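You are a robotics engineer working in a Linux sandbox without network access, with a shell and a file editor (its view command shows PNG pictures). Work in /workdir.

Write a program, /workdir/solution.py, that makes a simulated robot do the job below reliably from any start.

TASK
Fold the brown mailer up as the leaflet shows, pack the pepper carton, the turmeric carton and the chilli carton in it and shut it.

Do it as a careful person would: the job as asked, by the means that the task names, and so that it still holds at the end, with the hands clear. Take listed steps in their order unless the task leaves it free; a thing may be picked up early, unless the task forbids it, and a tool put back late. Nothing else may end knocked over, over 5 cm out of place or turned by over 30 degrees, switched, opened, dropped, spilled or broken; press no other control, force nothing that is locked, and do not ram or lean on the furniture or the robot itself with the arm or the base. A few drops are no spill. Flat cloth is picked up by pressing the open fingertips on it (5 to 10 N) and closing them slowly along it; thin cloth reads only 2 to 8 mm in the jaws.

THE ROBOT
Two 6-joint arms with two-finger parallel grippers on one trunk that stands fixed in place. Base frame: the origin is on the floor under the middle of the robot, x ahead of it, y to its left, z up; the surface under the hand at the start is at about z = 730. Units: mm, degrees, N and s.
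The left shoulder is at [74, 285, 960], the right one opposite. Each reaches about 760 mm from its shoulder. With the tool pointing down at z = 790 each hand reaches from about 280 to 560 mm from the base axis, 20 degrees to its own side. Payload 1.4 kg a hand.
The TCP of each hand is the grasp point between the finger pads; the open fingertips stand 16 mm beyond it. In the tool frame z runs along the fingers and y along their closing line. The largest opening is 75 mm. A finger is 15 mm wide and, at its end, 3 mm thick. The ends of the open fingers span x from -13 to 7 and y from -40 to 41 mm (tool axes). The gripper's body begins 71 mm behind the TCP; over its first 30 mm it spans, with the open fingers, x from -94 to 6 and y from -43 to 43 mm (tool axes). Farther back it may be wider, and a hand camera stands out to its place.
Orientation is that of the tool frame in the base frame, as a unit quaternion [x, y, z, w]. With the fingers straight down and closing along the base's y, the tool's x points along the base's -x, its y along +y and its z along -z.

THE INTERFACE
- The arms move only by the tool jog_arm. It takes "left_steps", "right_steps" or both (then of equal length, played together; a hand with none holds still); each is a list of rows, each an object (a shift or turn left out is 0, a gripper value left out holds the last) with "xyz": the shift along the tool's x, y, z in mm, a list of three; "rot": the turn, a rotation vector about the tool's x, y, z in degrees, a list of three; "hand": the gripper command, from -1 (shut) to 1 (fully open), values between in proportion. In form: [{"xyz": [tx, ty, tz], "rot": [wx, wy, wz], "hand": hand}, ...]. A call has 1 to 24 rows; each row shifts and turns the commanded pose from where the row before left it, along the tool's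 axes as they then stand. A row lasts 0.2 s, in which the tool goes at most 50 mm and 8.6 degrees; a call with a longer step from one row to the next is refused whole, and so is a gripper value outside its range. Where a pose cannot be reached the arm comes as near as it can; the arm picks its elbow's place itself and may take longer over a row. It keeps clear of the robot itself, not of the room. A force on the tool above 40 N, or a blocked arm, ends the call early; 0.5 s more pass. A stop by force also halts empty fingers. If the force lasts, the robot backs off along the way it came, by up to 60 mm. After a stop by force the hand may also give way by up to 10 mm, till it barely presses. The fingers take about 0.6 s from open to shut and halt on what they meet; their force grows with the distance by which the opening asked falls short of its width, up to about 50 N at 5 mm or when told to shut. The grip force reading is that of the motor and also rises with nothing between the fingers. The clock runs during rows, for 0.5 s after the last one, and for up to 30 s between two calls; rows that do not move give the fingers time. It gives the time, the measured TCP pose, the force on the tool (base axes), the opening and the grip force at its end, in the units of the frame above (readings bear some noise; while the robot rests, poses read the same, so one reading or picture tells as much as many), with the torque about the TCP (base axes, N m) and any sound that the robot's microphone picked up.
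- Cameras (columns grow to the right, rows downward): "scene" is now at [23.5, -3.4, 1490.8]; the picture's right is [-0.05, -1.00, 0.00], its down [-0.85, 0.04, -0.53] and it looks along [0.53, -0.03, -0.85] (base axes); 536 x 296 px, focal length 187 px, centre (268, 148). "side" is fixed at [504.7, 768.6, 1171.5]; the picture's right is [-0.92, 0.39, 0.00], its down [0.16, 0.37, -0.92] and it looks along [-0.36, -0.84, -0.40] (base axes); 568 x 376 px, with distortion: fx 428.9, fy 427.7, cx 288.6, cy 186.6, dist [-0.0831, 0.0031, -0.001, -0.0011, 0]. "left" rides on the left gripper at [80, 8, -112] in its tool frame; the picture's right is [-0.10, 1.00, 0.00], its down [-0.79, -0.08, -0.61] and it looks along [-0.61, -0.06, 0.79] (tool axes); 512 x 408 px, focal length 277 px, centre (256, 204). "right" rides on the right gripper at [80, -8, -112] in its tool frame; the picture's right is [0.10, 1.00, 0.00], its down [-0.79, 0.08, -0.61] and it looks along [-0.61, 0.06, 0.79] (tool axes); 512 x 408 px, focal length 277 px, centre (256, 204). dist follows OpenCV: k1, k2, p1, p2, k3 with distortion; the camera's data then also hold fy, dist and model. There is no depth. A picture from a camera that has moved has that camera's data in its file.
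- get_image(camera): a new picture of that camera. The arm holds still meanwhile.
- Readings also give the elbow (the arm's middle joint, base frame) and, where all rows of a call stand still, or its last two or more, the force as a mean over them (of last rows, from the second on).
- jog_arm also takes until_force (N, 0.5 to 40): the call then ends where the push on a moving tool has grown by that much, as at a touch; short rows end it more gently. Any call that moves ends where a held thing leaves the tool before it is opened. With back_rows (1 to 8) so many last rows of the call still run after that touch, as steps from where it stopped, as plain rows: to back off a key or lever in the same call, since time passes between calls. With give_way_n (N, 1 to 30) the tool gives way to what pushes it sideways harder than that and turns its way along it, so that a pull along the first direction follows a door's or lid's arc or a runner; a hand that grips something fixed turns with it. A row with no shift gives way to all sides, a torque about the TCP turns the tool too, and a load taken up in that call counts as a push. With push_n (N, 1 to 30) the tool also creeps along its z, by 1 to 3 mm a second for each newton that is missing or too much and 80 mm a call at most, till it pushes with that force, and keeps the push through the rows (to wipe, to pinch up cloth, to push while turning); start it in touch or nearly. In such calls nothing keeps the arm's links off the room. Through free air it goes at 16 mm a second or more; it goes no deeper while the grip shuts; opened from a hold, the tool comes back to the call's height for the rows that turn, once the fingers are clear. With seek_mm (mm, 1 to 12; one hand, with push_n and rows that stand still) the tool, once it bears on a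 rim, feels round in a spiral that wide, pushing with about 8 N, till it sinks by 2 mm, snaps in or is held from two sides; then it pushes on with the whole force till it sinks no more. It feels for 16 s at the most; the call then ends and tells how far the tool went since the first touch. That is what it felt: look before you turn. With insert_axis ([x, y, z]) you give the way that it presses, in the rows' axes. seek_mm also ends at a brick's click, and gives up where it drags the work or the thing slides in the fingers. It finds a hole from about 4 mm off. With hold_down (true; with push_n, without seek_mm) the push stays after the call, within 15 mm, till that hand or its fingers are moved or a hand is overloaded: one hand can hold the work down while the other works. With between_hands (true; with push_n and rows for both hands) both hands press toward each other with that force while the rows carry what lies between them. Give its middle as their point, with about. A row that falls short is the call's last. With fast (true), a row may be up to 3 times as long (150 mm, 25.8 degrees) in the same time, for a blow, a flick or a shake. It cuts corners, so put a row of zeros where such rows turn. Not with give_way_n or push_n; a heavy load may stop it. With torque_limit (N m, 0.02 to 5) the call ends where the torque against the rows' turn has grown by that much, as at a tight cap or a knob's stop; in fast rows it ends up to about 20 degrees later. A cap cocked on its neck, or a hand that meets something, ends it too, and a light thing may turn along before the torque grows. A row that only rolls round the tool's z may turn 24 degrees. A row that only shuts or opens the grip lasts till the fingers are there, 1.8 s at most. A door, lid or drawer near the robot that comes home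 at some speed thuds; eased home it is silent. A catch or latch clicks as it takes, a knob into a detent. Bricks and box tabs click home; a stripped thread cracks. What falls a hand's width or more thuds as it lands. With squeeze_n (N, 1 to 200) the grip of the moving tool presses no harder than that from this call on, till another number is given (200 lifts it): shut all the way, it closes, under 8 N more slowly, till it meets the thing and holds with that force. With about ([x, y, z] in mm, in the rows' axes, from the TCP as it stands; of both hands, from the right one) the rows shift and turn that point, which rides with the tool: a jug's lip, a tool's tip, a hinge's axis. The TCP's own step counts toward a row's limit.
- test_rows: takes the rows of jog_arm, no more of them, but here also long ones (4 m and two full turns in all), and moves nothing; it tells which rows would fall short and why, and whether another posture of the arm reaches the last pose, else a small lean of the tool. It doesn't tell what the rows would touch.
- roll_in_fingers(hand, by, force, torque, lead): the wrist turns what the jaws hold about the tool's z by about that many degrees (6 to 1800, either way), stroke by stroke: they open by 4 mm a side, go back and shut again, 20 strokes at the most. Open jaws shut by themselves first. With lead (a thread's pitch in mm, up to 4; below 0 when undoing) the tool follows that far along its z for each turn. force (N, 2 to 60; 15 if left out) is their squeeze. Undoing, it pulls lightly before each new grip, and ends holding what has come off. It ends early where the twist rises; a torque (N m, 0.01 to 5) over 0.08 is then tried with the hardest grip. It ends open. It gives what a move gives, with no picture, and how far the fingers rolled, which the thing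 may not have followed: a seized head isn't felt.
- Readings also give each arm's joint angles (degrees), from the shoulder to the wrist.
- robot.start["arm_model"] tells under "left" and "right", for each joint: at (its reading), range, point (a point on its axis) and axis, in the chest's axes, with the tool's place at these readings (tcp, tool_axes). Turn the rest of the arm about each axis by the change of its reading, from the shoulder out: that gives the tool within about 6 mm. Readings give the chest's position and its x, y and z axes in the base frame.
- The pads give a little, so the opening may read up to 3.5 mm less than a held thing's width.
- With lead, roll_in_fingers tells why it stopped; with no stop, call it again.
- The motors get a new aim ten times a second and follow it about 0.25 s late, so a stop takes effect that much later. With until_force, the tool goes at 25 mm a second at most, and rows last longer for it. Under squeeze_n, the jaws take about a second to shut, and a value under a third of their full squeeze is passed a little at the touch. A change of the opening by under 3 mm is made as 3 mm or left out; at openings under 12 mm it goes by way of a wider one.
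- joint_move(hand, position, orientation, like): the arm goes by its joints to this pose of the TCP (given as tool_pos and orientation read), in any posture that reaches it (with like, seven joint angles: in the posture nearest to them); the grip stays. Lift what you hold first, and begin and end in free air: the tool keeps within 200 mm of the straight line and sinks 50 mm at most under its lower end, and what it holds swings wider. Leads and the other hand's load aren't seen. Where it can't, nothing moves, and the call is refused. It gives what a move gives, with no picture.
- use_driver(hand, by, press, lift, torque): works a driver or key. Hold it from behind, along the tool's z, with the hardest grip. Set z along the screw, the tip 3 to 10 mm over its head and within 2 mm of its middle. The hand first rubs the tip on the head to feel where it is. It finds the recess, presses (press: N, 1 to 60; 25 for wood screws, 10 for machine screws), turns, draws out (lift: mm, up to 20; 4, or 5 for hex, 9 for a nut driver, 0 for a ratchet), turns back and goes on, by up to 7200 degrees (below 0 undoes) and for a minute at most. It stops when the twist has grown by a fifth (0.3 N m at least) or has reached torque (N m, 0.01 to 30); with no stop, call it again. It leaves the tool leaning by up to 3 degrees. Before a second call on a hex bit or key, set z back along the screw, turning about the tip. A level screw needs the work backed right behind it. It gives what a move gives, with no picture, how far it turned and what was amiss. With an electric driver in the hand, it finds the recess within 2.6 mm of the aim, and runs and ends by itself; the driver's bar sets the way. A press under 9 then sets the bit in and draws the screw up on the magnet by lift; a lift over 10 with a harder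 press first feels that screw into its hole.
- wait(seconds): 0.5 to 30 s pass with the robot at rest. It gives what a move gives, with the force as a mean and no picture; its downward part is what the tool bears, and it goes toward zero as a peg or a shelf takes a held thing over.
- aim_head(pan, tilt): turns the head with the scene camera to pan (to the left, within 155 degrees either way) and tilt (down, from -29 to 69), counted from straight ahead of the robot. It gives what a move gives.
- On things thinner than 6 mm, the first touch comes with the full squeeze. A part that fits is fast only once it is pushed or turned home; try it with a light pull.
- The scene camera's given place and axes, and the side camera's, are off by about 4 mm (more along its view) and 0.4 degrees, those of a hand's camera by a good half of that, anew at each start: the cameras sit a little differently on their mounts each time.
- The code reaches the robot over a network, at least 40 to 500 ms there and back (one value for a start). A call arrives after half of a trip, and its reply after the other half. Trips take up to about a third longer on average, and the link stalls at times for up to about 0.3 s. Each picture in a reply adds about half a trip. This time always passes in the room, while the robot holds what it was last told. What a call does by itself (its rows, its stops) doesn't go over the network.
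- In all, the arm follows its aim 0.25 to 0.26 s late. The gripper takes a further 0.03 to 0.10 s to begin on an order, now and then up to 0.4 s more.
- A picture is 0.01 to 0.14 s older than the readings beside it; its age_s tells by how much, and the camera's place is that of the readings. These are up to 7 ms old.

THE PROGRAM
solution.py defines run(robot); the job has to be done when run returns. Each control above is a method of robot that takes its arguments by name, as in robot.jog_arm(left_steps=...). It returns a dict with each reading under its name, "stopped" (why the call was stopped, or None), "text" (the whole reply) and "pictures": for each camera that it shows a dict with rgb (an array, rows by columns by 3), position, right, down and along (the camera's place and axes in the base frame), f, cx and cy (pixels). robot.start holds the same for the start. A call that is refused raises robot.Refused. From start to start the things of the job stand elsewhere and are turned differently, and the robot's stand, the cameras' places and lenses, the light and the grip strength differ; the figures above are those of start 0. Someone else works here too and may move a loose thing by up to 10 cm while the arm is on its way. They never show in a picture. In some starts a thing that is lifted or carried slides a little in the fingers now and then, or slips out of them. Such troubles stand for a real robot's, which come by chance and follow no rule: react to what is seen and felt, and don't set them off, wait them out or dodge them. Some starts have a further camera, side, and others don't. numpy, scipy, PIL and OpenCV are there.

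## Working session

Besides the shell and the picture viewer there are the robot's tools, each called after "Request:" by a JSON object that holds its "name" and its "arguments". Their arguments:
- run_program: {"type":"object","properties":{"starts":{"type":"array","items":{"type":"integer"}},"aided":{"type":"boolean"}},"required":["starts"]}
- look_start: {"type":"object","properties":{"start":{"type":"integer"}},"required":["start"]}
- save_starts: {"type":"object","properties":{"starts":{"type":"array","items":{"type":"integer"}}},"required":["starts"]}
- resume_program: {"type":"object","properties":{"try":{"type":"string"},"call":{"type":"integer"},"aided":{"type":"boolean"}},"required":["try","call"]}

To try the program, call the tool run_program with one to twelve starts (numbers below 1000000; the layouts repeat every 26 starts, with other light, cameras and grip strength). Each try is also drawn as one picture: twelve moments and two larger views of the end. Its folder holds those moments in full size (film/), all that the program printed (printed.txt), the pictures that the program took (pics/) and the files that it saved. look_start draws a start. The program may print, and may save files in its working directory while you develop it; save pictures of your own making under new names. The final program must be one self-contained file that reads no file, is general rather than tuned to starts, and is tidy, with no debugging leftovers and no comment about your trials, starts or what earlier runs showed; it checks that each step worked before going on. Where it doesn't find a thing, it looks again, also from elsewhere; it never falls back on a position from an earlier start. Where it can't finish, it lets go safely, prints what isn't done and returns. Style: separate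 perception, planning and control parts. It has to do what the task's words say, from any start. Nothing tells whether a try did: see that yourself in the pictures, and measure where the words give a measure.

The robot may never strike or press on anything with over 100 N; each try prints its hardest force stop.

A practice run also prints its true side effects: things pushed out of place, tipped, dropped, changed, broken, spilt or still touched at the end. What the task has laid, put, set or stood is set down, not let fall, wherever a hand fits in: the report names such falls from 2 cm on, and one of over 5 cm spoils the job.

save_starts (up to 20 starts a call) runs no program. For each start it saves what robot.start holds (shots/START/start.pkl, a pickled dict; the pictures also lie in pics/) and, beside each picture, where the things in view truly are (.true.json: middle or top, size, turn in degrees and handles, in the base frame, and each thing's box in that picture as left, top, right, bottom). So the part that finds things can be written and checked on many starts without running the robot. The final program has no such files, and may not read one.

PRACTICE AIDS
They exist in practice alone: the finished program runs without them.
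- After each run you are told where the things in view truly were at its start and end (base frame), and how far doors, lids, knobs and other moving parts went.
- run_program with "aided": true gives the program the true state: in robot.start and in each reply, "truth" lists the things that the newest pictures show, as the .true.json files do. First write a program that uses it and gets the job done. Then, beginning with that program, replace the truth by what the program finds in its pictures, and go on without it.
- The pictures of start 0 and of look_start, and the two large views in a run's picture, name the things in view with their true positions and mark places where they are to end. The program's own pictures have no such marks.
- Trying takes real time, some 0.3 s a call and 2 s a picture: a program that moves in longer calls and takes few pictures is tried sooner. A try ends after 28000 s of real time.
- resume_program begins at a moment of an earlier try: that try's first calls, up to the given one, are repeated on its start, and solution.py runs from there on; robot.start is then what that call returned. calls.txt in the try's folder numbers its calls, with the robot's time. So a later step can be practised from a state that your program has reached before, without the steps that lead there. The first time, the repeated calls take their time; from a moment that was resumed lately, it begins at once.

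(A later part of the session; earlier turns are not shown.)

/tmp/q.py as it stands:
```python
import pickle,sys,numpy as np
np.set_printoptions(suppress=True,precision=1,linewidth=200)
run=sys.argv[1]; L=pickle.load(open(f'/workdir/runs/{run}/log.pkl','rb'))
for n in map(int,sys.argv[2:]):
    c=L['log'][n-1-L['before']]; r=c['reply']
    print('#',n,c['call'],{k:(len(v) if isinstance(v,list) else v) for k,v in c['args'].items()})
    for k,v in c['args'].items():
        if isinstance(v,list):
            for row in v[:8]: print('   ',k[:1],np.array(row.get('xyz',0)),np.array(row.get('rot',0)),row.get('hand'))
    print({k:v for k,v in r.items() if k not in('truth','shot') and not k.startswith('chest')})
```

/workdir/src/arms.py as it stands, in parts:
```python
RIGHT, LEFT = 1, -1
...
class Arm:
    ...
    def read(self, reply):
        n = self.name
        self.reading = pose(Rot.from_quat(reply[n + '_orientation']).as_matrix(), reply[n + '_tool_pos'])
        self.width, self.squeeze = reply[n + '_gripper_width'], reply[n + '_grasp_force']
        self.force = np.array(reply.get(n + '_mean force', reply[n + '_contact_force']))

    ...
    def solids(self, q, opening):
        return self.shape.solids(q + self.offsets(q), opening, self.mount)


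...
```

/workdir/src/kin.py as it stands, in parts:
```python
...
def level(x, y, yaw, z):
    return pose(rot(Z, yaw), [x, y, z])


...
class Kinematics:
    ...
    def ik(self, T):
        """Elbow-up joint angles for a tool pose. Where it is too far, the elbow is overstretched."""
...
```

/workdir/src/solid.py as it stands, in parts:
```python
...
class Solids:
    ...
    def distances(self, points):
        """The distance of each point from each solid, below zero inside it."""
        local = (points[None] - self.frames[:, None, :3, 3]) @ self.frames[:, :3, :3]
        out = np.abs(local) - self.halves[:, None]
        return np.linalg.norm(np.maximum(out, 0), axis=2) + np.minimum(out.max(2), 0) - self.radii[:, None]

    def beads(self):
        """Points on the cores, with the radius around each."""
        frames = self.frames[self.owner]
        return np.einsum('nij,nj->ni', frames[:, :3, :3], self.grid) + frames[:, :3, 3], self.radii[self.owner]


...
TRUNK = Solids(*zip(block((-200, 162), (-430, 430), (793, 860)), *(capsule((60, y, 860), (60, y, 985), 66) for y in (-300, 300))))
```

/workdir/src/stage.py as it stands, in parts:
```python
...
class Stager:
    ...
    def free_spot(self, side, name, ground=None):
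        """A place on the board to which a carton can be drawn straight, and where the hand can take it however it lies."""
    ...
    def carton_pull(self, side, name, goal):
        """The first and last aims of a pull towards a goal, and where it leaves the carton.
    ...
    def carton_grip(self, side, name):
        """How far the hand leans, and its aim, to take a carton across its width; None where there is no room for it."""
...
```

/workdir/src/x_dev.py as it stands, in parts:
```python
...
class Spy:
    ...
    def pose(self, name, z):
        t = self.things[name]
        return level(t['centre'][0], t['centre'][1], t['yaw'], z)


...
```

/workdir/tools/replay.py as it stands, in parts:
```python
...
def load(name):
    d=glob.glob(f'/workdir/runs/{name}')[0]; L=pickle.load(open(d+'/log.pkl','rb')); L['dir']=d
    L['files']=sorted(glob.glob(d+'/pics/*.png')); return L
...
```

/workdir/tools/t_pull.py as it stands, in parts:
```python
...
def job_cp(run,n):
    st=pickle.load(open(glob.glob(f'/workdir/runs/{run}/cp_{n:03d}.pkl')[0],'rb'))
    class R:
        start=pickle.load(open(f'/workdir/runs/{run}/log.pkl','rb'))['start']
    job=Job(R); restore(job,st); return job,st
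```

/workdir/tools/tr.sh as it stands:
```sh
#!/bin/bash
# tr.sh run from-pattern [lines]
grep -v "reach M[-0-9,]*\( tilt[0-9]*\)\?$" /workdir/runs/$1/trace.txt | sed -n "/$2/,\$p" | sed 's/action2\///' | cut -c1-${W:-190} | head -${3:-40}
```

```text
truly, at the end (base frame, mm): brown mailer middle [403.0, 54.0, 741.0], turned -93.0 degrees; pepper carton middle [412.0, 96.0, 750.0], turned -94.0 degrees; brown mailer inside top [407.0, 54.0, 742.0], turned -93.0 degrees; turmeric carton middle [414.0, 58.0, 750.0], turned 86.0 degrees; chilli carton middle [405.0, 9.0, 750.0], turned 87.0 degrees; brown mailer right wall top middle [398.0, -30.0, 793.0], turned to 89.7 degrees (shut 90.0, open 0.0); brown mailer left wall top middle [408.0, 138.0, 793.0], turned to 89.3 degrees (shut 90.0, open 0.0); brown mailer right front ear middle [371.0, -28.0, 766.0], turned to 89.4 degrees (shut 90.0, open 0.0); brown mailer right lid wing middle [398.0, -19.0, 774.0], turned to 103.3 degrees (shut 90.0, open 0.0); brown mailer left front ear middle [381.0, 139.0, 766.0], turned to 89.4 degrees (shut 90.0, open 0.0); brown mailer right inner wall middle [398.0, -27.0, 768.0], turned to 89.5 degrees (shut 90.0, open 0.0); brown mailer left lid wing middle [406.0, 130.0, 773.0], turned to 94.4 degrees (shut 90.0, open 0.0); brown mailer right outer wall middle [398.0, -32.0, 767.0], turned to 89.5 degrees (shut 90.0, open 0.0); brown mailer left inner wall middle [407.0, 135.0, 768.0], turned to 89.9 degrees (shut 90.0, open 0.0); brown mailer left outer wall middle [408.0, 140.0, 767.0], turned to 89.5 degrees (shut 90.0, open 0.0); brown mailer lid middle [403.0, 54.0, 792.0], turned to 89.6 degrees (shut 90.0, open 0.0)
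truly, parts that move: brown mailer left inner wall turns from 90 (shut) to 0 (open) degrees: -0 at the start, -0 to 112.3 on the way, 89.9 at the end; brown mailer left front ear turns from 90 (shut) to 0 (open) degrees: -0 at the start, -4.4 to 172 on the way, 89.4 at the end; brown mailer left wall top turns from 90 (shut) to 0 (open) degrees: -0 at the start, -1 to 103.4 on the way, 89.3 at the end; brown mailer left outer wall turns from 90 (shut) to 0 (open) degrees: 0 at the start, -0.1 to 90.5 on the way, 89.5 at the end; brown mailer left back ear turns from 90 (shut) to 0 (open) degrees: 0 at the start, -39.7 to 172 on the way, 89.4 at the end; brown mailer front wall turns from 90 (shut) to 0 (open) degrees: 0 at the start, 0 to 145.6 on the way, 89 at the end; brown mailer left lid wing turns from 90 (shut) to 0 (open) degrees: 0 at the start, -6.2 to 172 on the way, 94.4 at the end; brown mailer back wall turns from 90 (shut) to 0 (open) degrees: -0 at the start, -0 to 156 on the way, 91.5 at the end
#0 0s looking for the blank
#11 17s folding the front wall up
#74 138s lifting the lid
#93 185s folding the back wall up
#103 217s folding the ears in
#118 254s folding the ears in
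#125 271s folding the ears in
#141 308s folding the ears in
#148 325s rolling the side walls in
#172 384s rolling the side walls in
#195 436s packing the pepper carton
#212 476s packing the turmeric carton
#247 553s packing the chilli carton
#264 591s pushing the cartons together
#271 606s shutting the lid
{'innerL': 90, 'fearL': 89, 'topL': 89, 'outerL': 90, 'bearL': 89, 'front': 89, 'wingL': 94, 'back': 92, 'fearR': 89, 'lid': 90, 'outerR': 90, 'topR': 90, 'innerR': 90, 'bearR': 89, 'wingR': 103, 'tuck': 90}
ALL DONE 703.4

start 65: the program ran to its end; ended at 813 s after 355 calls; force stops 0; side effects: none; picture: runs/053_start65/film.png
truly, at the start (base frame, mm): brown mailer middle [401.0, -66.0, 741.0], turned -45.0 degrees; pepper carton middle [216.0, 7.0, 748.0], turned -156.0 degrees; brown mailer inside top [404.0, -63.0, 742.0], turned -45.0 degrees; turmeric carton middle [617.0, -248.0, 748.0], turned 51.0 degrees; chilli carton middle [595.0, -140.0, 748.0], turned 114.0 degrees; brown mailer left inner wall middle [282.0, 53.0, 741.0], turned to -0.0 degrees (shut 90.0, open 0.0); brown mailer left wall top middle [302.0, 33.0, 741.0], turned to -0.0 degrees (shut 90.0, open 0.0); brown mailer left outer wall middle [322.0, 13.0, 741.0], turned to 0.0 degrees (shut 90.0, open 0.0); brown mailer left front ear middle [278.0, -43.0, 741.0], turned to -0.0 degrees (shut 90.0, open 0.0); brown mailer left back ear middle [378.0, 57.0, 741.0], turned to 0.0 degrees (shut 90.0, open 0.0); brown mailer front wall middle [350.0, -116.0, 741.0], turned to 0.0 degrees (shut 90.0, open 0.0); brown mailer left lid wing middle [434.0, 104.0, 741.0], turned to 0.0 degrees (shut 90.0, open 0.0); brown mailer back wall middle [452.0, -15.0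, 741.0], turned to -0.0 degrees (shut 90.0, open 0.0); sample parcel work board middle [449.0, -18.0, 735.0], turned -45.0 degrees; brown mailer right front ear middle [424.0, -188.0, 741.0], turned to -0.0 degrees (shut 90.0, open 0.0); brown mailer lid middle [502.0, 35.0, 741.0], turned to -0.0 degrees (shut 90.0, open 0.0)
truly, at the end (base frame, mm): brown mailer middle [401.0, -7.0, 741.0], turned -91.0 degrees; pepper carton middle [415.0, 53.0, 750.0], turned -91.0 degrees; brown mailer inside top [405.0, -7.0, 742.0], turned -91.0 degrees; turmeric carton middle [405.0, 5.0, 750.0], turned 89.0 degrees; chilli carton middle [404.0, -42.0, 750.0], turned 87.0 degrees; brown mailer tuck flap middle [374.0, -6.0, 852.0], turned to 87.6 degrees (shut 90.0, open 0.0); brown mailer left lid wing middle [405.0, 70.0, 818.0], turned to 93.5 degrees (shut 90.0, open 0.0); brown mailer right lid wing middle [404.0, -80.0, 819.0], turned to 103.5 degrees (shut 90.0, open 0.0); brown mailer left wall top middle [401.0, 77.0, 793.0], turned to 91.0 degrees (shut 90.0, open 0.0); brown mailer right wall top middle [400.0, -90.0, 793.0], turned to 87.8 degrees (shut 90.0, open 0.0); brown mailer lid middle [420.0, -7.0, 829.0], turned to 36.7 degrees (shut 90.0, open 0.0); brown mailer left front ear middle [375.0, 77.0, 765.0], turned to 89.4 degrees (shut 90.0, open 0.0); brown mailer right front ear middle [373.0, -90.0, 765.0], turned to 89.4 degrees (shut 90.0, open 0.0); brown mailer left inner wall middle [401.0, 74.0, 768.0], turned to 88.2 degrees (shut 90.0, open 0.0); brown mailer left outer wall middle [401.0, 79.0, 767.0], turned to 89.5 degrees (shut 90.0, open 0.0); brown mailer right inner wall middle [400.0, -88.0, 768.0], turned to 91.4 degrees (shut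 90.0, open 0.0)
truly, parts that move: brown mailer left inner wall turns from 90 (shut) to 0 (open) degrees: -0 at the start, -0 to 98 on the way, 88.2 at the end; brown mailer left wall top turns from 90 (shut) to 0 (open) degrees: -0 at the start, -0.9 to 100.5 on the way, 91 at the end; brown mailer left outer wall turns from 90 (shut) to 0 (open) degrees: 0 at the start, -0.1 to 90.5 on the way, 89.5 at the end; brown mailer left front ear turns from 90 (shut) to 0 (open) degrees: -0 at the start, -9.3 to 172 on the way, 89.4 at the end; brown mailer left back ear turns from 90 (shut) to 0 (open) degrees: 0 at the start, -44 to 172 on the way, 89.4 at the end; brown mailer front wall turns from 90 (shut) to 0 (open) degrees: 0 at the start, 0 to 147 on the way, 89.6 at the end; brown mailer left lid wing turns from 90 (shut) to 0 (open) degrees: 0 at the start, -8.4 to 172.1 on the way, 93.5 at the end; brown mailer back wall turns from 90 (shut) to 0 (open) degrees: -0 at the start, -0.1 to 156.9 on the way, 90.1 at the end
#0 0s looking for the blank
#11 18s folding the front wall up
#66 132s lifting the lid
#86 180s folding the back wall up
#96 212s folding the ears in
#111 248s folding the ears in
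#118 264s folding the ears in
#134 300s folding the ears in
#141 316s rolling the side walls in
#165 373s rolling the side walls in
#187 424s packing the pepper carton
#213 483s packing the turmeric carton
#230 520s packing the chilli carton
#247 556s pushing the cartons together
#254 571s shutting the lid
#295 669s shutting the lid
#326 740s shutting the lid
While shutting the lid: stopped in row 3 (left hand): the held thing left the tool; the commanded pose is now the measured one.
{'innerL': 88, 'topL': 91, 'outerL': 90, 'fearL': 89, 'bearL': 89, 'front': 90, 'wingL': 94, 'back': 90, 'fearR': 89, 'lid': 37, 'innerR': 91, 'topR': 88, 'outerR': 90, 'bearR': 89, 'wingR': 104, 'tuck': 88}
CRASH ensure:1829 < ensure:2405 < work:1851 < EXPERIMENT:2434 < run:2424 Failure('shutting the lid')

start 66: the program ran to its end; ended at 652 s after 390 calls; force stops 0; side effects: none; picture: runs/053_start66/film.png
truly, at the start (base frame, mm): brown mailer middle [432.0, -94.0, 741.0], turned -18.0 degrees; pepper carton middle [230.0, 196.0, 748.0], turned 140.0 degrees; brown mailer inside top [433.0, -90.0, 742.0], turned -18.0 degrees; turmeric carton middle [706.0, -233.0, 748.0], turned 90.0 degrees; chilli carton middle [591.0, -336.0, 748.0], turned 142.0 degrees; brown mailer left inner wall middle [272.0, -43.0, 741.0], turned to -0.0 degrees (shut 90.0, open 0.0); brown mailer left wall top middle [298.0, -51.0, 741.0], turned to -0.0 degrees (shut 90.0, open 0.0); brown mailer left back ear middle [355.0, 4.0, 741.0], turned to 0.0 degrees (shut 90.0, open 0.0); brown mailer left outer wall middle [325.0, -60.0, 741.0], turned to 0.0 degrees (shut 90.0, open 0.0); brown mailer left lid wing middle [383.0, 72.0, 741.0], turned to 0.0 degrees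 (shut 90.0, open 0.0); brown mailer left front ear middle [312.0, -130.0, 741.0], turned to -0.0 degrees (shut 90.0, open 0.0); sample parcel work board middle [438.0, -10.0, 735.0], turned -45.0 degrees; brown mailer back wall middle [454.0, -25.0, 741.0], turned to -0.0 degrees (shut 90.0, open 0.0); brown mailer lid middle [475.0, 42.0, 741.0], turned to -0.0 degrees (shut 90.0, open 0.0); brown mailer front wall middle [410.0, -162.0, 741.0], turned to 0.0 degrees (shut 90.0, open 0.0); brown mailer tuck flap middle [495.0, 107.0, 741.0], turned to -0.0 degrees (shut 90.0, open 0.0)
truly, at the end (base frame, mm): brown mailer middle [376.0, -22.0, 741.0], turned -93.0 degrees; pepper carton middle [373.0, 19.0, 750.0], turned 87.0 degrees; brown mailer inside top [380.0, -22.0, 742.0], turned -93.0 degrees; turmeric carton middle [385.0, -22.0, 750.0], turned 86.0 degrees; chilli carton middle [378.0, -67.0, 750.0], turned 86.0 degrees; brown mailer right wall top middle [371.0, -106.0, 793.0], turned to 87.5 degrees (shut 90.0, open 0.0); brown mailer left wall top middle [380.0, 62.0, 793.0], turned to 91.8 degrees (shut 90.0, open 0.0); brown mailer right lid wing middle [371.0, -95.0, 774.0], turned to 103.3 degrees (shut 90.0, open 0.0); brown mailer right front ear middle [344.0, -104.0, 766.0], turned to 89.4 degrees (shut 90.0, open 0.0); brown mailer left front ear middle [354.0, 63.0, 766.0], turned to 89.4 degrees (shut 90.0, open 0.0); brown mailer right inner wall middle [371.0, -103.0, 768.0], turned to 91.7 degrees (shut 90.0, open 0.0); brown mailer left lid wing middle [379.0, 55.0, 774.0], turned to 92.9 degrees (shut 90.0, open 0.0); brown mailer right outer wall middle [371.0, -108.0, 767.0], turned to 89.5 degrees (shut 90.0, open 0.0); brown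 mailer left outer wall middle [380.0, 64.0, 767.0], turned to 89.5 degrees (shut 90.0, open 0.0); brown mailer left inner wall middle [380.0, 59.0, 768.0], turned to 87.4 degrees (shut 90.0, open 0.0); brown mailer lid middle [375.0, -22.0, 793.0], turned to 89.0 degrees (shut 90.0, open 0.0)
truly, parts that move: brown mailer left inner wall turns from 90 (shut) to 0 (open) degrees: -0 at the start, -0 to 105.5 on the way, 87.4 at the end; brown mailer left wall top turns from 90 (shut) to 0 (open) degrees: -0 at the start, -1 to 103.5 on the way, 91.8 at the end; brown mailer left back ear turns from 90 (shut) to 0 (open) degrees: 0 at the start, -44.6 to 172 on the way, 89.4 at the end; brown mailer left outer wall turns from 90 (shut) to 0 (open) degrees: 0 at the start, -0.1 to 90.5 on the way, 89.5 at the end; brown mailer left lid wing turns from 90 (shut) to 0 (open) degrees: 0 at the start, -11.8 to 172 on the way, 92.9 at the end; brown mailer left front ear turns from 90 (shut) to 0 (open) degrees: -0 at the start, -8.6 to 172 on the way, 89.4 at the end; brown mailer back wall turns from 90 (shut) to 0 (open) degrees: -0 at the start, -0.1 to 157.1 on the way, 91.5 at the end; brown mailer lid turns from 90 (shut) to 0 (open) degrees: -0 at the start, -16.7 to 89.4 on the way, 89 at the end
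#0 0s looking for the blank
#11 13s folding the front wall up
#67 93s lifting the lid
#86 130s folding the back wall up
#96 157s folding the ears in
#111 186s folding the ears in
#118 198s folding the ears in
#134 227s folding the ears in
#141 240s rolling the side walls in
#165 286s rolling the side walls in
#187 324s packing the pepper carton
While packing the pepper carton: the pepper carton cannot be taken.
#281 463s packing the pepper carton
#298 491s packing the turmeric carton
#324 533s packing the chilli carton
#341 560s pushing the cartons together
#348 571s shutting the lid
{'innerL': 87, 'topL': 92, 'bearL': 89, 'outerL': 90, 'wingL': 93, 'fearL': 89, 'back': 92, 'lid': 89, 'front': 89, 'tuck': 91, 'fearR': 89, 'wingR': 103, 'outerR': 90, 'bearR': 89, 'topR': 88, 'innerR': 92}
ALL DONE 649.7
```

```bash
cd /workdir; cp -r src old/src_053; W=210 tools/tr.sh 053_start76 "packing the pepper" 200 | grep -v "^#[0-9]* [0-9]*s look" | sed -n 1,75p
```

```text
#188 359s == packing the pepper carton
#191 367s cartons pepper ~20 at[312. 205.] d[-4.7  2.4  2.2]
#193 373s cartons pepper ~1 at[312. 205.] d[-2.9 -1.4  1.5]
#196 378s cartons pepper ~2 at[312. 205.] d[ 3.7 12.8  0.8]
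#198 383s pack/take_carton M392,6,-86 |l [213 -66   3] F[ 0 -1  1] w38
#199 385s pack M392,6,-86 |l [214 -63  75] F[-1 -0 -2] w38
#203 391s pack/lower_carton M392,6,-86 |l [43  5 12] F[ 1 -1  1] w38
#204 393s pack M392,6,-86 |l [48  4 11] F[ 2 -1  1] w38
#205 396s pack M392,6,-86 |l [47  5 11] F[ 2 -1  1] w45
#206 397s withdraw/shift M392,6,-86 |l [ 33 -34  66] F[ 0  0 -1] w45
#210 402s cartons pepper ~4 at[383.  55.] d[1.9 4.6 0.5] BOX[-49.5  -5.6   0.  750. ]
#210 402s == packing the turmeric carton
#213 408s cartons turmeric ~1 at[ 572. -260.] d[ 1.2  1.  -0.5]
#215 413s pack/take_carton M392,6,-86 |r [278 156   4] F[-0  1  0] w36
#216 414s pack M392,6,-86 |r [278 161  75] F[ 0 -0 -2] w36
#220 424s pack/lower_carton M392,6,-86 |r [ 6  4 12] F[ 1 -0  1] w36
#221 426s pack M392,6,-86 |r [-4  5  9] F[ 1 -0  2] w36
#222 429s pack M392,8,-87 |r [0 4 7] F[-2  2 -1] w45
#223 430s withdraw/shift M392,8,-87 |r [ -2 -31  67] F[-2  3 -2] w45
#227 434s cartons pepper ~4 at[383.  58.] d[1.6 5.1 2. ] BOX[-50.4  -6.4   1.  750. ] turmeric ~1 at[405.   9.] d[ 2.6 -1.7 -0.5] BOX[ -0.3  13.    2.  750. ]
#227 434s == packing the chilli carton
#230 442s cartons chilli ~1 at[ 666. -293.] d[2.6 0.1 0. ]
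#232 446s pack/take_carton M392,8,-87 |r [318 253   4] F[-0 -2  1] w38
#233 448s pack M392,8,-87 |r [319 256  75] F[-0 -1 -2] w38
#237 456s pack/lower_carton M392,8,-87 |r [48  5 16] F[ 1 -0  1] w38
#238 457s pack M392,8,-87 back=89 |r [45  4 11] F[-1  1 -2] w38
#239 460s pack M391,11,-87 |r [44  4 12] F[-0 -0 -0] w45
#240 462s withdraw/shift M391,11,-87 |r [ 36 -31  69] F[-2  2 -1] w45
#244 465s cartons pepper ~5 at[383.  61.] d[1.9 6.3 5. ] BOX[-50.4  -5.4   1.  750. ] turmeric ~1 at[405.  16.] d[ 2.8 -2.9  2. ] BOX[ -4.3  14.2   1.  750. ] chilli ~1 at[401. -36.] d[4.6 3.5 2. ] BOX[ 47.5   
#244 465s == pushing the cartons together
#246 473s close_row M391,11,-87 |r [79  2 15] F[0 0 1] w44 |l [79  0 12] F[1 0 2] w44
#247 474s close_row M391,17,-86 wingR=16 |r [63  2 14] F[ 2 -2  1] w44 |l [67 -0 12] F[2 0 2] w44
#248 476s close_row M391,17,-86 |r [ 67 -33  81] F[-1  2 -2] w44 |l [ 71 -35  77] F[-2  2 -0] w44
#251 478s cartons pepper ~4 at[384.  54.] d[ 2.1 -2.7 -1.5] BOX[-37.4  -4.4   2.  750. ] turmeric ~2 at[404.  17.] d[5.2 5.2 4.5] BOX[  0.9  13.    2.  750. ] chilli ~1 at[402. -29.] d[ 3.8  4.5 -2. ] BOX[ 46.7
#251 478s == shutting the lid
#253 489s fold_wings/take_lid M391,17,-86 |l [59 49 81] F[ 0 -0  2] w1
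#254 490s fold_wings/tilt_lid M383,6,-90 lid=3 |l [59 44 81] F[2 3 1] w1
#260 500s fold_wings/fold_wing M382,5,-91 wingR=88 |r [80 17 96] F[ 2  4 -1] w55
#261 503s fold_wings/fold_wing M386,6,-90 wingR=172 |r [58 17 86] F[ 1 -2  5] w4
#262 506s fold_wings/release_lid M388,8,-91 |l [129  26 104] F[-2 -2  1] w56
#263 507s fold_wings/tilt_lid M388,8,-92 |r [57 46 88] F[0 2 2] w4
#269 521s fold_wings/fold_wing M388,8,-92 wingL=90 |l [78 15 92] F[ 0 -2 -0] w57
#270 524s fold_wings/fold_wing M392,7,-93 wingL=172 |l [57 16 82] F[ 1 -1  6] w4
#271 527s fold_wings/release_lid M392,7,-93 wingL=93 |l [129  25 103] F[-1 -3  1] w56
#272 529s fold_wings/tilt_lid M393,7,-93 tilt1 back=92 lid=26 |r [58 33 83] F[-2  2  0] w4
#278 541s shut_lid/fold_tuck M393,5,-93 lid=28 tuck=125 |l [ 12 -11 105] F[ 2 -6  2] w44
#279 543s shut_lid/fold_tuck M396,5,-94 tuck=121 |l [ 12 -17 103] F[ 0 -1  1] w34
#280 545s shut_lid/fold_tuck M397,5,-94 tuck=126 |l [ 11 -11 103] F[-1  2  1] w31
#281 546s shut_lid/fold_tuck M397,5,-94 tuck=132 |l [ 11  -9 103] F[-2  3  1] w26
#282 547s shut_lid/fold_tuck M396,5,-94 tuck=140 |l [ 11  -6 104] F[-2  4 -1] w22
#283 548s shut_lid/fold_tuck M394,6,-93 |l [ 11  -6 104] F[ 1  1 -1] w22
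#284 551s fold_tuck/release_lid M392,6,-93 wingR=160 |r [130   6  93] F[-1  0 -2] w55
#286 557s shut_lid M393,4,-93 lid=72 wingR=158 tuck=137 |l [ 10 -33  56] F[ 1 -1  5] w22
#287 560s shut_lid M392,4,-92 lid=79 wingR=104 tuck=99 |l [ 10 -47  61] F[ 3 -3 18] w50
#288 562s withdraw/shift M382,16,-89 lid=43 tuck=83 |l [ 61  -3 154] F[-1  1 -1] w50
#292 566s == shutting the lid
#294 576s shut_lid/fold_wings M385,-6,-86 lid=39 |l [ 51 -26 106] F[-2  1 -1] w0
#300 586s fold_wings/fold_wing M385,-6,-86 |r [76 -6 71] F[1 0 3] w54
#301 590s fold_wings/fold_wing M405,12,-84 tilt5 lid=46 wingR=172 |r [57 13 67] F[ 1 -2  6] w2
#302 591s withdraw/shift M405,13,-84 tilt5 tuck=67 |l [151 -23 128] F[-1 -1  1] w0
#303 592s fold_wings/tilt_lid M414,20,-90 tilt5 lid=35 |r [58 45 92] F[3 0 3] w2
#309 608s shut_lid/fold_tuck M413,21,-91 tilt5 tuck=137 |l [ 12 -13  99] F[ 2 -5  2] w44
#310 610s shut_lid/fold_tuck M414,22,-91 tilt5 |l [ 12 -19  98] F[-2  3  1] w34
#311 611s shut_lid/fold_tuck M414,22,-91 tilt5 tuck=140 |l [ 11 -14  98] F[-2  4  1] w30
#312 612s shut_lid/fold_tuck M413,22,-91 tilt5 tuck=147 |l [ 11 -12  98] F[-1  4  0] w25
#313 614s shut_lid/fold_tuck M412,22,-91 tilt5 tuck=152 |l [11 -9 98] F[-1  4  0] w22
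#314 615s shut_lid/fold_tuck M411,22,-91 tilt5 lid=33 |l [  6   3 103] F[0 0 0] w22
#314 615s TROUBLE stopped in row 1 (left hand): the held thing left the tool; the commanded pose is now the measured one
#315 617s withdraw/shift M412,23,-91 tilt5 tuck=88 |l [ 25   1 146] F[-1 -0 -2] w45
#316 619s withdraw/shift M412,22,-91 wingR=104 |r [115   3 106] F[-0  2 -2] w45
#317 621s clear_hands/shift M412,22,-91 |r [145  -5 196] F[-1  0 -2] w45
#318 622s clear_hands/shift M412,22,-91 |l [ 43   2 198] F[ 0  0 -1] w45
#324 630s == shutting the lid
#326 639s shut_lid/fold_wings M415,3,-89 |l [ 52 -26 109] F[ 0  1 -2] w0
#331 646s fold_wing/reach M415,3,-89 tuck=86
```

```bash
cd /workdir; W=210 tools/tr.sh 053_start65 "packing the pepper" 200 | grep -v "^#[0-9]* [0-9]*s look" | sed -n 1,78p
```

```text
#187 424s == packing the pepper carton
#190 437s cartons pepper ~1 at[204.  92.] d[ -0.8 -28.9   1.5]
#192 445s take_carton/pull_carton M377,-16,-86 |l [  80 -208    5] F[ 0 -1  2] w0
#193 446s take_carton/pull_carton M377,-16,-86 |l [  88 -192    6] F[-0  2  0] w0
#194 449s take_carton/pull_carton M377,-16,-86 |l [ 133 -125    6] F[-0  0 -1] w0
#195 451s take_carton/pull_carton M377,-16,-86 |l [ 125 -131   65] F[ 0  1 -1] w60
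#196 451s cartons pepper ~1 at[256. 137.] d[ 2.7 -8.   0.2]
#199 456s cartons pepper ~1 at[256. 137.] d[ 3.5 -9.8  0.2]
#201 462s pack/take_carton M377,-16,-86 |l [ 163 -113    3] F[ 0  0 -0] w37
#202 464s pack M377,-16,-86 |l [ 161 -112   75] F[-0 -0 -3] w37
#206 472s pack/lower_carton M377,-16,-86 |l [42  4 16] F[ 1 -1  1] w37
#207 473s pack M377,-16,-86 |l [48  4 16] F[ 1 -0 -0] w37
#208 476s pack M377,-16,-86 |l [47  3 16] F[ 2 -1  1] w45
#209 478s withdraw/shift M377,-16,-86 |l [ 37 -36  71] F[-2  1 -2] w45
#213 483s cartons pepper ~1 at[381.  34.] d[ 8.  -1.8  2. ] BOX[-49.6   7.5  -3.  750. ] turmeric ~2 at[ 617. -248.] d[ 7.6 -6.9  0. ] chilli ~2 at[ 627. -184.] d[ 7.6 -5.5 -2. ]
#213 483s == packing the turmeric carton
#216 492s cartons turmeric ~1 at[ 617. -248.] d[ 6.3 -9.4  0.8]
#218 497s pack/take_carton M377,-16,-86 |r [251 223   3] F[ 0 -3  3] w38
#219 499s pack M377,-16,-86 |r [250 224  70] F[ 0 -4 -2] w38
#223 509s pack/lower_carton M377,-16,-86 |r [6 5 9] F[-1  0  2] w38
#224 511s pack M377,-16,-86 |r [-4  5  7] F[ 3 -1 -1] w38
#225 514s pack M377,-15,-86 |r [-2  4  6] F[-2  2 -1] w45
#226 516s withdraw/shift M377,-15,-86 |r [ -3 -34  64] F[-0  2 -1] w45
#230 520s cartons pepper ~1 at[382.  41.] d[8.  0.4 5. ] BOX[-55.5   8.9  -3.  750. ] turmeric ~1 at[381. -12.] d[ 7.7 -2.5  1.5] BOX[ -2.7   4.2   2.  750. ] chilli ~2 at[ 627. -184.] d[ 7.  -4.9 -1.2]
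#230 520s == packing the chilli carton
#233 529s cartons chilli ~1 at[ 627. -184.] d[ 5.6 -8.8  0.2]
#235 534s pack/take_carton M377,-15,-86 |r [193 237   3] F[0 2 3] w38
#236 536s pack M377,-15,-86 |r [190 238  75] F[ 0  2 -2] w38
#240 546s pack/lower_carton M377,-15,-86 |r [48  5 12] F[-0  0  2] w38
#241 547s pack M377,-15,-86 |r [45  4  8] F[-1  1 -1] w38
#242 550s pack M376,-15,-86 |r [45  4  8] F[-2  1 -1] w45
#243 552s withdraw/shift M376,-15,-86 |r [ 35 -32  67] F[-1  2 -1] w45
#247 556s cartons pepper ~1 at[382.  44.] d[9.8 2.3 6. ] BOX[-58.4  10.1  -4.  750. ] turmeric ~1 at[380.  -7.] d[ 7.9 -9.1 -1.5] BOX[ -7.7   4.5   2.  750. ] chilli ~1 at[387. -59.] d[ 7.1 -3.7  1. ] BOX[ 44.7
#247 556s == pushing the cartons together
#249 564s close_row M376,-14,-86 |r [80  1 11] F[-2  1  0] w44 |l [81 -1 17] F[  6 -10  29] w44
#250 566s close_row M390,-20,-83 |r [66  1 11] F[ 4 -3  3] w44 |l [70  7 19] F[ 6 -4 16] w44
#251 568s close_row M384,-14,-85 wingR=19 |r [ 67 -35  79] F[-1  1  0] w44 |l [ 74 -36  78] F[ 0  0 -2] w44
#254 571s cartons pepper ~1 at[390.  45.] d[11.1  3.4  3.5] BOX[-58.3  11.1  -4.  750. ] turmeric ~1 at[384.  -5.] d[ 8.2 -9.5 -2.2] BOX[ -9.    0.8   1.  750. ] chilli ~1 at[389. -49.] d[ 8.4 -4.8  1.8] BOX[ 3
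#254 571s == shutting the lid
#256 583s fold_wings/take_lid M384,-14,-85 |l [58 50 84] F[ 1 -2  2] w1
#257 584s fold_wings/tilt_lid M375,-17,-90 back=90 lid=4 |l [59 48 84] F[2 2 3] w1
#263 596s fold_wings/fold_wing M372,-18,-91 wingR=92 |r [78 13 93] F[ 1  3 -1] w57
#264 600s fold_wings/fold_wing M375,-18,-90 wingR=172 |r [56 13 83] F[-0 -1  5] w4
#265 603s fold_wings/release_lid M376,-17,-92 |l [129  23 104] F[ 0  3 -2] w56
#266 604s fold_wings/tilt_lid M376,-17,-92 |r [55 45 86] F[-2 -0  2] w4
#272 619s fold_wings/fold_wing M375,-18,-92 wingL=90 |l [79 10 94] F[ 1 -1 -0] w57
#273 623s fold_wings/fold_wing M377,-18,-92 wingL=172 |l [57 12 84] F[-2 -2  3] w4
#274 626s fold_wings/release_lid M377,-18,-93 wingL=94 |l [130  22 104] F[-1 -1 -2] w56
#275 628s fold_wings/tilt_lid M378,-18,-93 tilt1 lid=26 |r [56 31 80] F[0 1 3] w4
#281 642s shut_lid/fold_tuck M377,-19,-93 lid=28 tuck=119 |l [ 13 -13 108] F[ 1 -3  2] w44
#282 643s shut_lid/fold_tuck M381,-20,-94 |l [ 12 -18 106] F[-2  2  2] w34
#283 645s shut_lid/fold_tuck M381,-20,-94 |l [ 12 -14 106] F[-2  3  1] w30
#284 646s shut_lid/fold_tuck M381,-20,-94 tuck=129 |l [ 12 -10 106] F[-2  3  2] w24
#285 648s shut_lid/fold_tuck M381,-20,-94 tuck=135 |l [ 11  -8 106] F[-2  4  1] w22
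#286 649s shut_lid/fold_tuck M379,-19,-93 |l [ 11  -8 107] F[-3  6 -0] w22
#287 652s fold_tuck/release_lid M377,-19,-94 wingR=155 |r [129   3  91] F[-1 -1 -2] w56
#289 659s shut_lid M378,-20,-94 lid=72 wingR=150 tuck=129 |l [ 11 -36  58] F[-0  1  4] w22
#290 662s shut_lid M381,-21,-94 lid=77 wingR=103 tuck=100 |l [ 12 -48  63] F[ 3 -2 20] w50
#291 664s withdraw/shift M367,-3,-93 lid=43 tuck=79 |l [ 62  -4 154] F[-1  2 -0] w50
#295 669s == shutting the lid
#297 680s shut_lid/fold_wings M371,-19,-92 lid=34 tuck=74 |l [ 53 -29 111] F[-1  0 -1] w0
#303 692s fold_wings/fold_wing M371,-19,-92 |r [78 -3 73] F[ 0 -0  1] w57
#304 695s fold_wings/fold_wing M395,-2,-91 tilt4 lid=38 wingR=172 tuck=64 |r [57 14 69] F[ 1 -2  6] w2
#305 697s withdraw/shift M395,-2,-92 tilt4 |l [145 -33 133] F[-2 -2 -0] w0
#306 698s fold_wings/tilt_lid M394,-3,-91 tilt5 |r [57 42 89] F[ 1 -0  2] w2
#307 702s go_to_view/reach M393,-2,-90 tilt5 lid=35
#312 713s shut_lid/fold_tuck M394,-2,-91 tilt5 tuck=132 |l [ 15 -13 103] F[ 3 -5  1] w44
#313 714s shut_lid/fold_tuck M395,-1,-91 tilt5 |l [ 14 -19 101] F[-2  3  1] w34
#314 716s shut_lid/fold_tuck M395,-1,-91 tilt5 tuck=137 |l [ 13 -14 100] F[-2  3  0] w30
#315 718s shut_lid/fold_tuck M394,-2,-91 tilt5 tuck=144 |l [ 13 -11 101] F[-3  4 -0] w25
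#316 719s shut_lid/fold_tuck M394,-2,-90 tilt4 tuck=150 |l [ 13  -9 100] F[-2  4  0] w22
#317 720s shut_lid/fold_tuck M392,-1,-90 tilt4 lid=33 |l [ 14 -11 101] F[ 2 -1 -2] w22
#318 724s fold_tuck/release_lid M387,-6,-89 wingR=161 tuck=140 |r [130   3  88] F[-1 -1 -0] w56
#320 730s shut_lid M393,-8,-89 lid=72 tuck=138 |l [ 11 -33  58] F[ 1 -1  6] w22
#321 734s shut_lid M393,-7,-88 lid=77 wingR=103 tuck=100 |l [ 13 -46  62] F[ 3 -4 18] w50
#322 736s withdraw/shift M381,8,-88 lid=45 tuck=88 |l [ 64  -2 156] F[ 1  0 -1] w50
#326 740s == shutting the lid
#328 753s shut_lid/fold_wings M384,-13,-85 lid=38 |l [ 52 -24 107] F[-1  0 -3] w0
```

```bash
cd /workdir; for s in 62 66; do echo == $s; W=170 tools/tr.sh 053_start$s "packing the pepper" 200 | grep -v "^#[0-9]* [0-9]*s look" | sed '/packing the turmeric/,$d' | awk '!/pull_carton/ || NR%1==0' | sed 's/take_carton\///; s/M[-0-9,]* //' ; done
```

```text
== 62
#196 344s == packing the pepper carton
#199 352s cartons
#201 356s cartons pepper ~2 at[184. 120.] d[  0.7 -10.1   3.2]
#203 361s pull_carton |l [ 144 -168   15] F[-1  4 10] w0
#204 362s pull_carton |l [ 150 -158   15] F[-2 -1  3] w0
#205 364s pull_carton |l [175 -82  13] F[ 1 -0  0] w0
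#206 366s pull_carton |l [171 -94  75] F[ 1  0 -2] w60
#207 366s cartons
#209 369s cartons pepper ~1 at[218. 136.] d[ 4.1 -7.9 -2. ]
#212 376s cartons pepper ~1 at[218. 136.] d[-1.3 -3.5  0.2]
#213 378s TROUBLE left hand out of reach, approached as far as the arm can
#214 380s withdraw/shift |l [ 162 -148   63] F[-0 -1  1] w0
#215 381s clear_hands/shift |r [209 -42 196] F[ 0  0 -3] w74
#216 382s clear_hands/shift |l [ 163 -150  117] F[ 1 -0 -2] w0
#222 389s == packing the pepper carton
#225 397s cartons pepper ~1 at[218. 136.] d[-1.1 -3.5  1. ]
#225 397s TROUBLE no free way (16 mm short)
#226 401s withdraw/shift |l [ 166 -129   71] F[ 1 -3  1] w45
#227 402s clear_hands/shift |r [209 -42 198] F[-0  0 -2] w74
#228 403s clear_hands/shift |l [ 167 -130  120] F[-0  3 -2] w45
#234 411s == packing the pepper carton
#237 418s cartons pepper ~5 at[218. 136.] d[-14.5 -23.3   1. ]
#239 422s cartons
#241 423s cartons pepper ~6 at[218. 136.] d[  5.7 -15.6  -1.2]
#243 431s pull_carton |l [ 135 -191    5] F[-0 -1  1] w0
#244 432s pull_carton |l [ 141 -173    4] F[-0  2 -2] w0
#245 434s pull_carton |l [172 -98   4] F[ 0 -1 -0] w0
#246 436s pull_carton |l [ 163 -102   63] F[ 0  0 -2] w60
#247 436s cartons pepper ~1 at[261. 175.] d[ 0.8 -4.1  0.5]
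#250 440s cartons pepper ~1 at[261. 175.] d[ 1.5 -3.5  0.5]
#252 443s pull_carton |l [ 202 -155    5] F[ 1 -2  2] w28
#253 444s pull_carton |l [ 200 -136    6] F[ 1 -2  2] w28
#254 446s pull_carton |l [193 -39   6] F[ 2 -2  2] w28
#255 448s pull_carton |l [194 -47  63] F[-1 -0 -2] w60
#256 448s cartons pepper ~1 at[364. 175.] d[ 0.3 -2.9  0. ]
#259 450s cartons pepper ~1 at[364. 175.] d[ 1.3 -2.9  0. ]
#261 455s pack/take_carton |l [194  -8   2] F[ 1 -1  4] w38
#262 456s pack |l [194  -6  75] F[-1  0 -2] w38
#266 462s pack/lower_carton |l [43  4 11] F[ 2 -1  1] w38
#267 463s pack |l [48  4 10] F[ 3 -2  2] w38
#268 466s pack back=89 |l [48  4 10] F[ 1 -0  1] w44
#269 467s withdraw/shift |l [ 35 -34  66] F[-1  1 -2] w44
#273 472s cartons pepper ~1 at[383.  33.] d[8.4 0.7 1.5] BOX[-49.6   9.6   0.  750. ] turmeric ~2 at[ 628. -245.] d[ 4.3 -3.   1. ]
== 66
#187 324s == packing the pepper carton
#190 332s cartons pepper ~2 at[179. 186.] d[ -9.7 -14.2   4.5]
#193 340s cartons
#195 343s cartons pepper ~1 at[179. 186.] d[ 3.7 -3.8  2.2]
#197 348s pull_carton |l [ 207 -162   15] F[-0  1 13] w0
#198 349s pull_carton |l [ 205 -151   15] F[-0 -3  4] w0
#199 351s pull_carton |l [199 -74  13] F[-0 -1  1] w0
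#200 353s pull_carton |l [200 -85  75] F[-0 -0 -1] w60
#201 353s cartons
#203 354s cartons
#205 356s cartons pepper ~12 at[182. 186.] d[ 0.7 -1.3  0. ]
#210 360s cartons pepper ~4 at[182. 186.] d[ 4.1 -6.2  0. ]
#213 367s cartons pepper ~9 at[182. 186.] d[ 3.1 -0.9  0. ]
#215 370s cartons pepper ~1 at[182. 186.] d[ 5.9 -3.7 -3.8]
#217 374s pull_carton |l [ 208 -151   15] F[-0  1  6] w0
#218 376s pull_carton |l [ 206 -138   14] F[-2  1  3] w0
#219 378s pull_carton |l [206 -63  13] F[ 1 -2  1] w0
#220 379s pull_carton |l [205 -76  75] F[ 0  1 -2] w60
#221 379s cartons
#223 381s cartons
#225 383s cartons pepper ~8 at[189. 187.] d[ 0.8 -1.1 -0.5]
#230 388s cartons pepper ~3 at[189. 187.] d[ 3.7 -5.2  1. ]
#233 395s cartons pepper ~3 at[189. 187.] d[ 2.7 -1.   1. ]
#235 399s pull_carton |l [ 212 -151   15] F[-2  4 13] w0
#236 400s pull_carton |l [ 210 -140   15] F[-0 -2  2] w0
#237 402s pull_carton |l [205 -61  13] F[-1  1  1] w0
#238 404s pull_carton |l [207 -74  75] F[ 0  0 -2] w60
#239 404s cartons
#241 405s cartons pepper ~1 at[203. 184.] d[ 4.3 -1.4 -2. ]
#244 409s cartons pepper ~1 at[203. 184.] d[ 1.7 -0.4 -0.5]
#246 413s pull_carton |l [ 209 -137   16] F[ 0  1 12] w0
#247 414s pull_carton |l [ 208 -128   16] F[-0 -3  4] w0
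#248 416s pull_carton |l [204 -48  12] F[-1 -0 -0] w0
#249 418s pull_carton |l [204 -60  76] F[ 0  0 -2] w60
#250 418s cartons
#252 420s cartons pepper ~1 at[212. 184.] d[ 5.8 -1.8 -3. ]
#255 426s cartons pepper ~1 at[212. 184.] d[ 1.  -0.7  0.8]
#257 433s pull_carton |l [ 209 -129   15] F[-0 -0 10] w0
#258 434s pull_carton |l [ 209 -120   16] F[-1  0  5] w0
#259 436s pull_carton |l [203 -38  12] F[ 0 -2  1] w0
#260 438s pull_carton |l [204 -50  75] F[-0  0 -2] w60
#261 438s cartons
#263 440s cartons pepper ~1 at[229. 180.] d[ 6.9 -2.5  2. ]
#266 443s cartons pepper ~1 at[229. 180.] d[ 2.3 -1.6  0.5]
#268 449s pull_carton |l [ 207 -189   13] F[ 1 -0  6] w28
#269 450s pull_carton |l [ 206 -163   12] F[ 0 -1  2] w28
#270 453s pull_carton |l [203 -40   6] F[-1  0 -1] w28
#271 455s pull_carton |l [202 -46  63] F[-0 -0 -2] w59
#272 455s cartons pepper ~1 at[355. 193.] d[ 3.5 -1.   0. ]
#272 455s TROUBLE the pepper carton cannot be taken
#273 456s withdraw/shift |l [202 -46 114] F[ 0  1 -1] w59
#274 458s clear_hands/shift |r [212 -40 198] F[ 1 -1 -3] w75
#275 459s clear_hands/shift |l [227 -45 201] F[ 0  0 -1] w59
#281 463s == packing the pepper carton
#284 469s cartons pepper ~2 at[355. 193.] d[ 8.8 13.5  0. ]
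#286 473s pack/take_carton |l [224  -4   4] F[ 1 -2  1] w38
#287 474s pack |l [226  -3  75] F[-0  0 -2] w38
#288 478s pack/reach back=89
#291 481s pack/lower_carton |l [44  4 12] F[-0  0  1] w38
#292 482s pack |l [49  5 12] F[ 3 -1  0] w38
#293 485s pack |l [48  4 11] F[ 0 -0  0] w45
#294 487s withdraw/shift |l [ 36 -34  66] F[ 2 -0 -0] w45
#298 491s cartons pepper ~3 at[364.  32.] d[7.7 2.8 0. ] BOX[-51.4  -6.3   0.  750. ] turmeric ~2 at[ 706. -233.] d[ 6.5 -3.3  0. ]
```

```bash
cd /workdir; W=190 tools/tr.sh 053_start66 "looking for" 200 | grep -v "^#[0-9]* [0-9]*s look" | sed '/lifting the lid/,$d' | head -24; python3 - <<'E'
import pickle
L=pickle.load(open('/workdir/runs/053_start66/log.pkl','rb'))
last=None
for n,c in enumerate(L['log'][:200]):
    for t in c['reply'].get('truth') or []:
        if t['name']=='pepper carton':
            k=(tuple(round(x) for x in t['centre']),round(t['yaw']))
            if k!=last: print(n+1,c['call'],c['reply'].get('time'),k); last=k
E
```

```text
#0 0s == looking for the blank
#11 13s cartons pepper ~3 at[230. 196.] d[ 8.2 -1.9  7. ] turmeric ~2 at[ 706. -233.] d[ 5.6 -3.3 -1.5] chilli ~1 at[ 591. -336.] d[ 5.1 -1.3  1.2]
#11 13s == folding the front wall up
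#11 13s == laying the blank straight
#13 22s drag M398,-85,-38 |r [-29 -61  -2] F[ 6 -2 10] w0 |l [ 75 156  -1] F[ 6 -1 10] w0
#14 23s drag M387,-80,-48 |r [-51 -59  -2] F[5 0 7] w0 |l [ 57 162  -1] F[ 8 -1 11] w0
#15 24s drag M387,-79,-50 |r [-53 -59  -1] F[-0 -1  6] w0 |l [ 49 163  -1] F[ 9  0 10] w0
#16 25s drag M387,-79,-50 |r [-52 -59  -2] F[2 1 8] w0 |l [ 49 162  -1] F[10  1 10] w0
#17 26s drag M387,-80,-50 |r [-52 -59  -2] F[-1 -1  8] w0 |l [ 48 162  -1] F[10  1 11] w0
#18 28s drag M387,-79,-50 |r [-49 -59  24] F[-0  1 -2] w0 |l [ 49 160  24] F[-0  1 -1] w0
#21 29s == laying the blank straight
#23 36s drag M362,-68,-71 |r [85 -3 -2] F[3 5 8] w0 |l [ 65 154  -0] F[ 8 -3 12] w0
#24 38s drag M362,-63,-78 |r [ 79 -18  -2] F[3 5 8] w0 |l [ 47 163  -1] F[ 0 -0 17] w0
#25 39s drag M362,-62,-80 |r [ 79 -20  -2] F[2 5 6] w0 |l [ 40 164   0] F[ 4 -0 23] w0
#26 40s drag M363,-61,-81 |r [ 78 -21  -2] F[2 4 6] w0 |l [ 40 166  -1] F[ 5 -1 22] w0
#27 41s drag M367,-58,-85 |r [ 78 -24  -3] F[1 3 8] w0 |l [ 25 172  -1] F[ 6 -1 24] w0
#28 43s drag M367,-58,-85 |r [ 77 -21  24] F[ 0  1 -1] w0 |l [ 33 170  22] F[ 2 -1 -1] w0
#31 45s == laying the blank straight
#33 50s drag M367,-58,-85 |r [84 -7 -2] F[ 2  4 11] w0 |l [140   7  -1] F[-1 -1 13] w0
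#34 52s drag M366,-57,-85 |r [ 82 -10  -2] F[3 5 8] w0 |l [141   7  -1] F[-3 -0 12] w0
#35 53s drag M363,-55,-87 |r [ 75 -18  -2] F[3 4 8] w0 |l [143   8  -1] F[-1 -4  9] w0
#36 54s drag M363,-54,-87 |r [ 77 -19  25] F[-1  4 -1] w0 |l [141  11  24] F[-1  3 -1] w0
#59 79s fold_front/press M363,-54,-87 |l [-4 25 -4] F[ 4  1 15] w0
#60 82s fold_front M363,-55,-86 front=46 |r [ 72 -82  27] F[-1 -4 -3] w0
1 jog_arm 3.5 ((230, 196, 748), 140)
189 jog_arm 331.8 ((179, 186, 748), 135)
198 jog_arm 348.8 ((183, 185, 753), 135)
199 jog_arm 350.8 ((182, 186, 748), 135)
```

```bash
cd /workdir; cat tools/t_pull.py | head -40; python3 /tmp/q.py 053_start62 213 | cut -c1-900
```

```text
import sys,pickle,time
sys.path.insert(0,'/workdir/tools')
import numpy as np
G={'__name__':'sol'}; exec(compile(open('/workdir/solution.py').read(),'solution.py','exec'),G); globals().update({k:v for k,v in G.items() if not k.startswith('__')})
import glob
def job_cp(run,n):
    st=pickle.load(open(glob.glob(f'/workdir/runs/{run}/cp_{n:03d}.pkl')[0],'rb'))
    class R:
        start=pickle.load(open(f'/workdir/runs/{run}/log.pkl','rb'))['start']
    job=Job(R); restore(job,st); return job,st
# 213 jog_arm {'left_steps': 2}
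    l [-3.   1.7 20.5] [-0.  -1.   0.7] -0.5464101615137753
    l [-4.   2.6 20.1] [-0.  -1.   0.7] -1.0
{'stopped': None, 'time': 378.0, 'left_tool_pos': [188.8, 128.6, 786.7], 'left_orientation': [0.697, -0.519, -0.293, 0.398], 'left_contact_force': [0.3, 0.0, 2.7], 'left_moment': [0.01, 0.04, 0.01], 'left_gripper_width': 0.0, 'left_grasp_force': 40.2, 'left_joint angles': [19.1, 46.9, 0.0, 119.9, 66.8, 59.6, 110.1], 'left_elbow': [261.0, 230.0, 1140.2], 'left hand out of reach, approached as far as the arm can': "row 2 (row 2: the arm would meet the robot's body; short by 14.0 mm and 1.0 degrees)", 'right_tool_pos': [342.4, -213.1, 885.6], 'right_orientation': [-0.227, 0.955, 0.157, 0.108], 'right_contact_force': [0.5, -0.1, 0.0], 'right_moment': [0.03, 0.01, -0.02], 'right_gripper_width': 74.5, 'right_grasp_force': 0.1, 'right_joint angles': [8.8, 7.5, 0.0, 118.9, 42.2, 71.0, -15.9], 'right_elbow': [114.0, -292.1, 1222.2], "left joints allow a turn about the tool's z of": [230.0, 0.0], 
```

```bash
cd /workdir; cat > /tmp/t.py <<'E'
from t_pull import *
job,st=job_cp('053_start62',222)
L=pickle.load(open('/workdir/runs/053_start62/log.pkl','rb'))
arm=job.arms[LEFT]
for n in (203,212,213,243):
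    arm.read(L['log'][n-1]['reply']) if 'left_tool_pos' in L['log'][n-1]['reply'] else None
    T=arm.reading.copy()
    for ext in (0,14):
        T2=T@pose(p=[0,0,ext])
        q=arm.kin.ik(T2); S=arm.shape.solids(q,0,np.eye(4)); b,r=S.beads(); d=TRUNK.distances(b)-r
        i,k=np.unravel_index(d.argmin(),d.shape)
        print(n,ext,'tcp',T2[:3,3].round(),'z',T2[:3,2].round(2),'x',T2[:3,0].round(2),'clear',d.min().round(1),'trunk part',i,'solid',S.owner[k],b[k].round())
job,st=job_cp('053_start62',222)
job.world.cartons['pepper']=level(217,132.5,-130,748.5)
g=job.stager.carton_grip(LEFT,'pepper'); print(g)
f,l,e=job.stager.carton_pull(LEFT,'pepper',job.stager.free_spot(LEFT,'pepper')); print(f.point,f.R[:,2],f.R[:,0],f.force,e)
E
cd tools; python3 /tmp/t.py 2>&1 || PYTHONPATH=/workdir/tools python3 /tmp/t.py
```

```text
Traceback (most recent call last):
  File "/tmp/t.py", line 1, in <module>
    from t_pull import *
ModuleNotFoundError: No module named 't_pull'Traceback (most recent call last):
  File "/tmp/t.py", line 1, in <module>
    from t_pull import *
  File "/workdir/tools/t_pull.py", line 4, in <module>
    G={'__name__':'sol'}; exec(compile(open('/workdir/solution.py').read(),'solution.py','exec'),G); globals().update({k:v for k,v in G.items() if not k.startswith('__')})
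                          ~~~~^^^^^^^^^^^^^^^^^^^^^^^^^^^^^^^^^^^^^^^^^^^^^^^^^^^^^^^^^^^^^^^^^^^^^
  File "solution.py", line 8, in <module>
ModuleNotFoundError: No module named 'cv2'
```

```bash
cd /workdir; echo "PP=$PYTHONPATH"; cat > tools/py <<'E'
#!/bin/bash
PYTHONPATH=$PYTHONPATH:/workdir/tools exec python3 "$@"
E
chmod +x tools/py; tools/py /tmp/t.py
```

```text
203 0 tcp [195. 110. 774.] z [-0.2  0.1 -1. ] x [-0.9 -0.4  0.2] clear 22.6 trunk part 0 solid 14 [153.  75. 888.]
203 14 tcp [192. 111. 760.] z [-0.2  0.1 -1. ] x [-0.9 -0.4  0.2] clear 9.0 trunk part 0 solid 14 [149.  76. 874.]
212 0 tcp [195. 110. 774.] z [-0.2  0.1 -1. ] x [-0.9 -0.4  0.2] clear 22.6 trunk part 0 solid 14 [153.  75. 888.]
212 14 tcp [192. 111. 760.] z [-0.2  0.1 -1. ] x [-0.9 -0.4  0.2] clear 9.0 trunk part 0 solid 14 [149.  76. 874.]
213 0 tcp [189. 129. 787.] z [-0.8 -0.2 -0.5] x [ 0.3 -1.   0. ] clear 14.3 trunk part 0 solid 1 [171. 133. 782.]
213 14 tcp [177. 125. 780.] z [-0.8 -0.2 -0.5] x [ 0.3 -1.   0. ] clear 11.2 trunk part 0 solid 3 [168. 139. 784.]
243 0 tcp [185. 103. 761.] z [-0.6 -0.5 -0.6] x [-0.5  0.9 -0.2] clear 24.8 trunk part 0 solid 6 [186. 117. 787.]
243 14 tcp [176.  96. 752.] z [-0.6 -0.5 -0.6] x [-0.5  0.9 -0.2] clear 18.4 trunk part 0 solid 8 [180. 115. 790.]
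None
[170.6 119.4 746. ] [-0.8 -0.2 -0.5] [ 0.3 -1.   0. ] [0. 0. 0.] [289.2 152.9]
```

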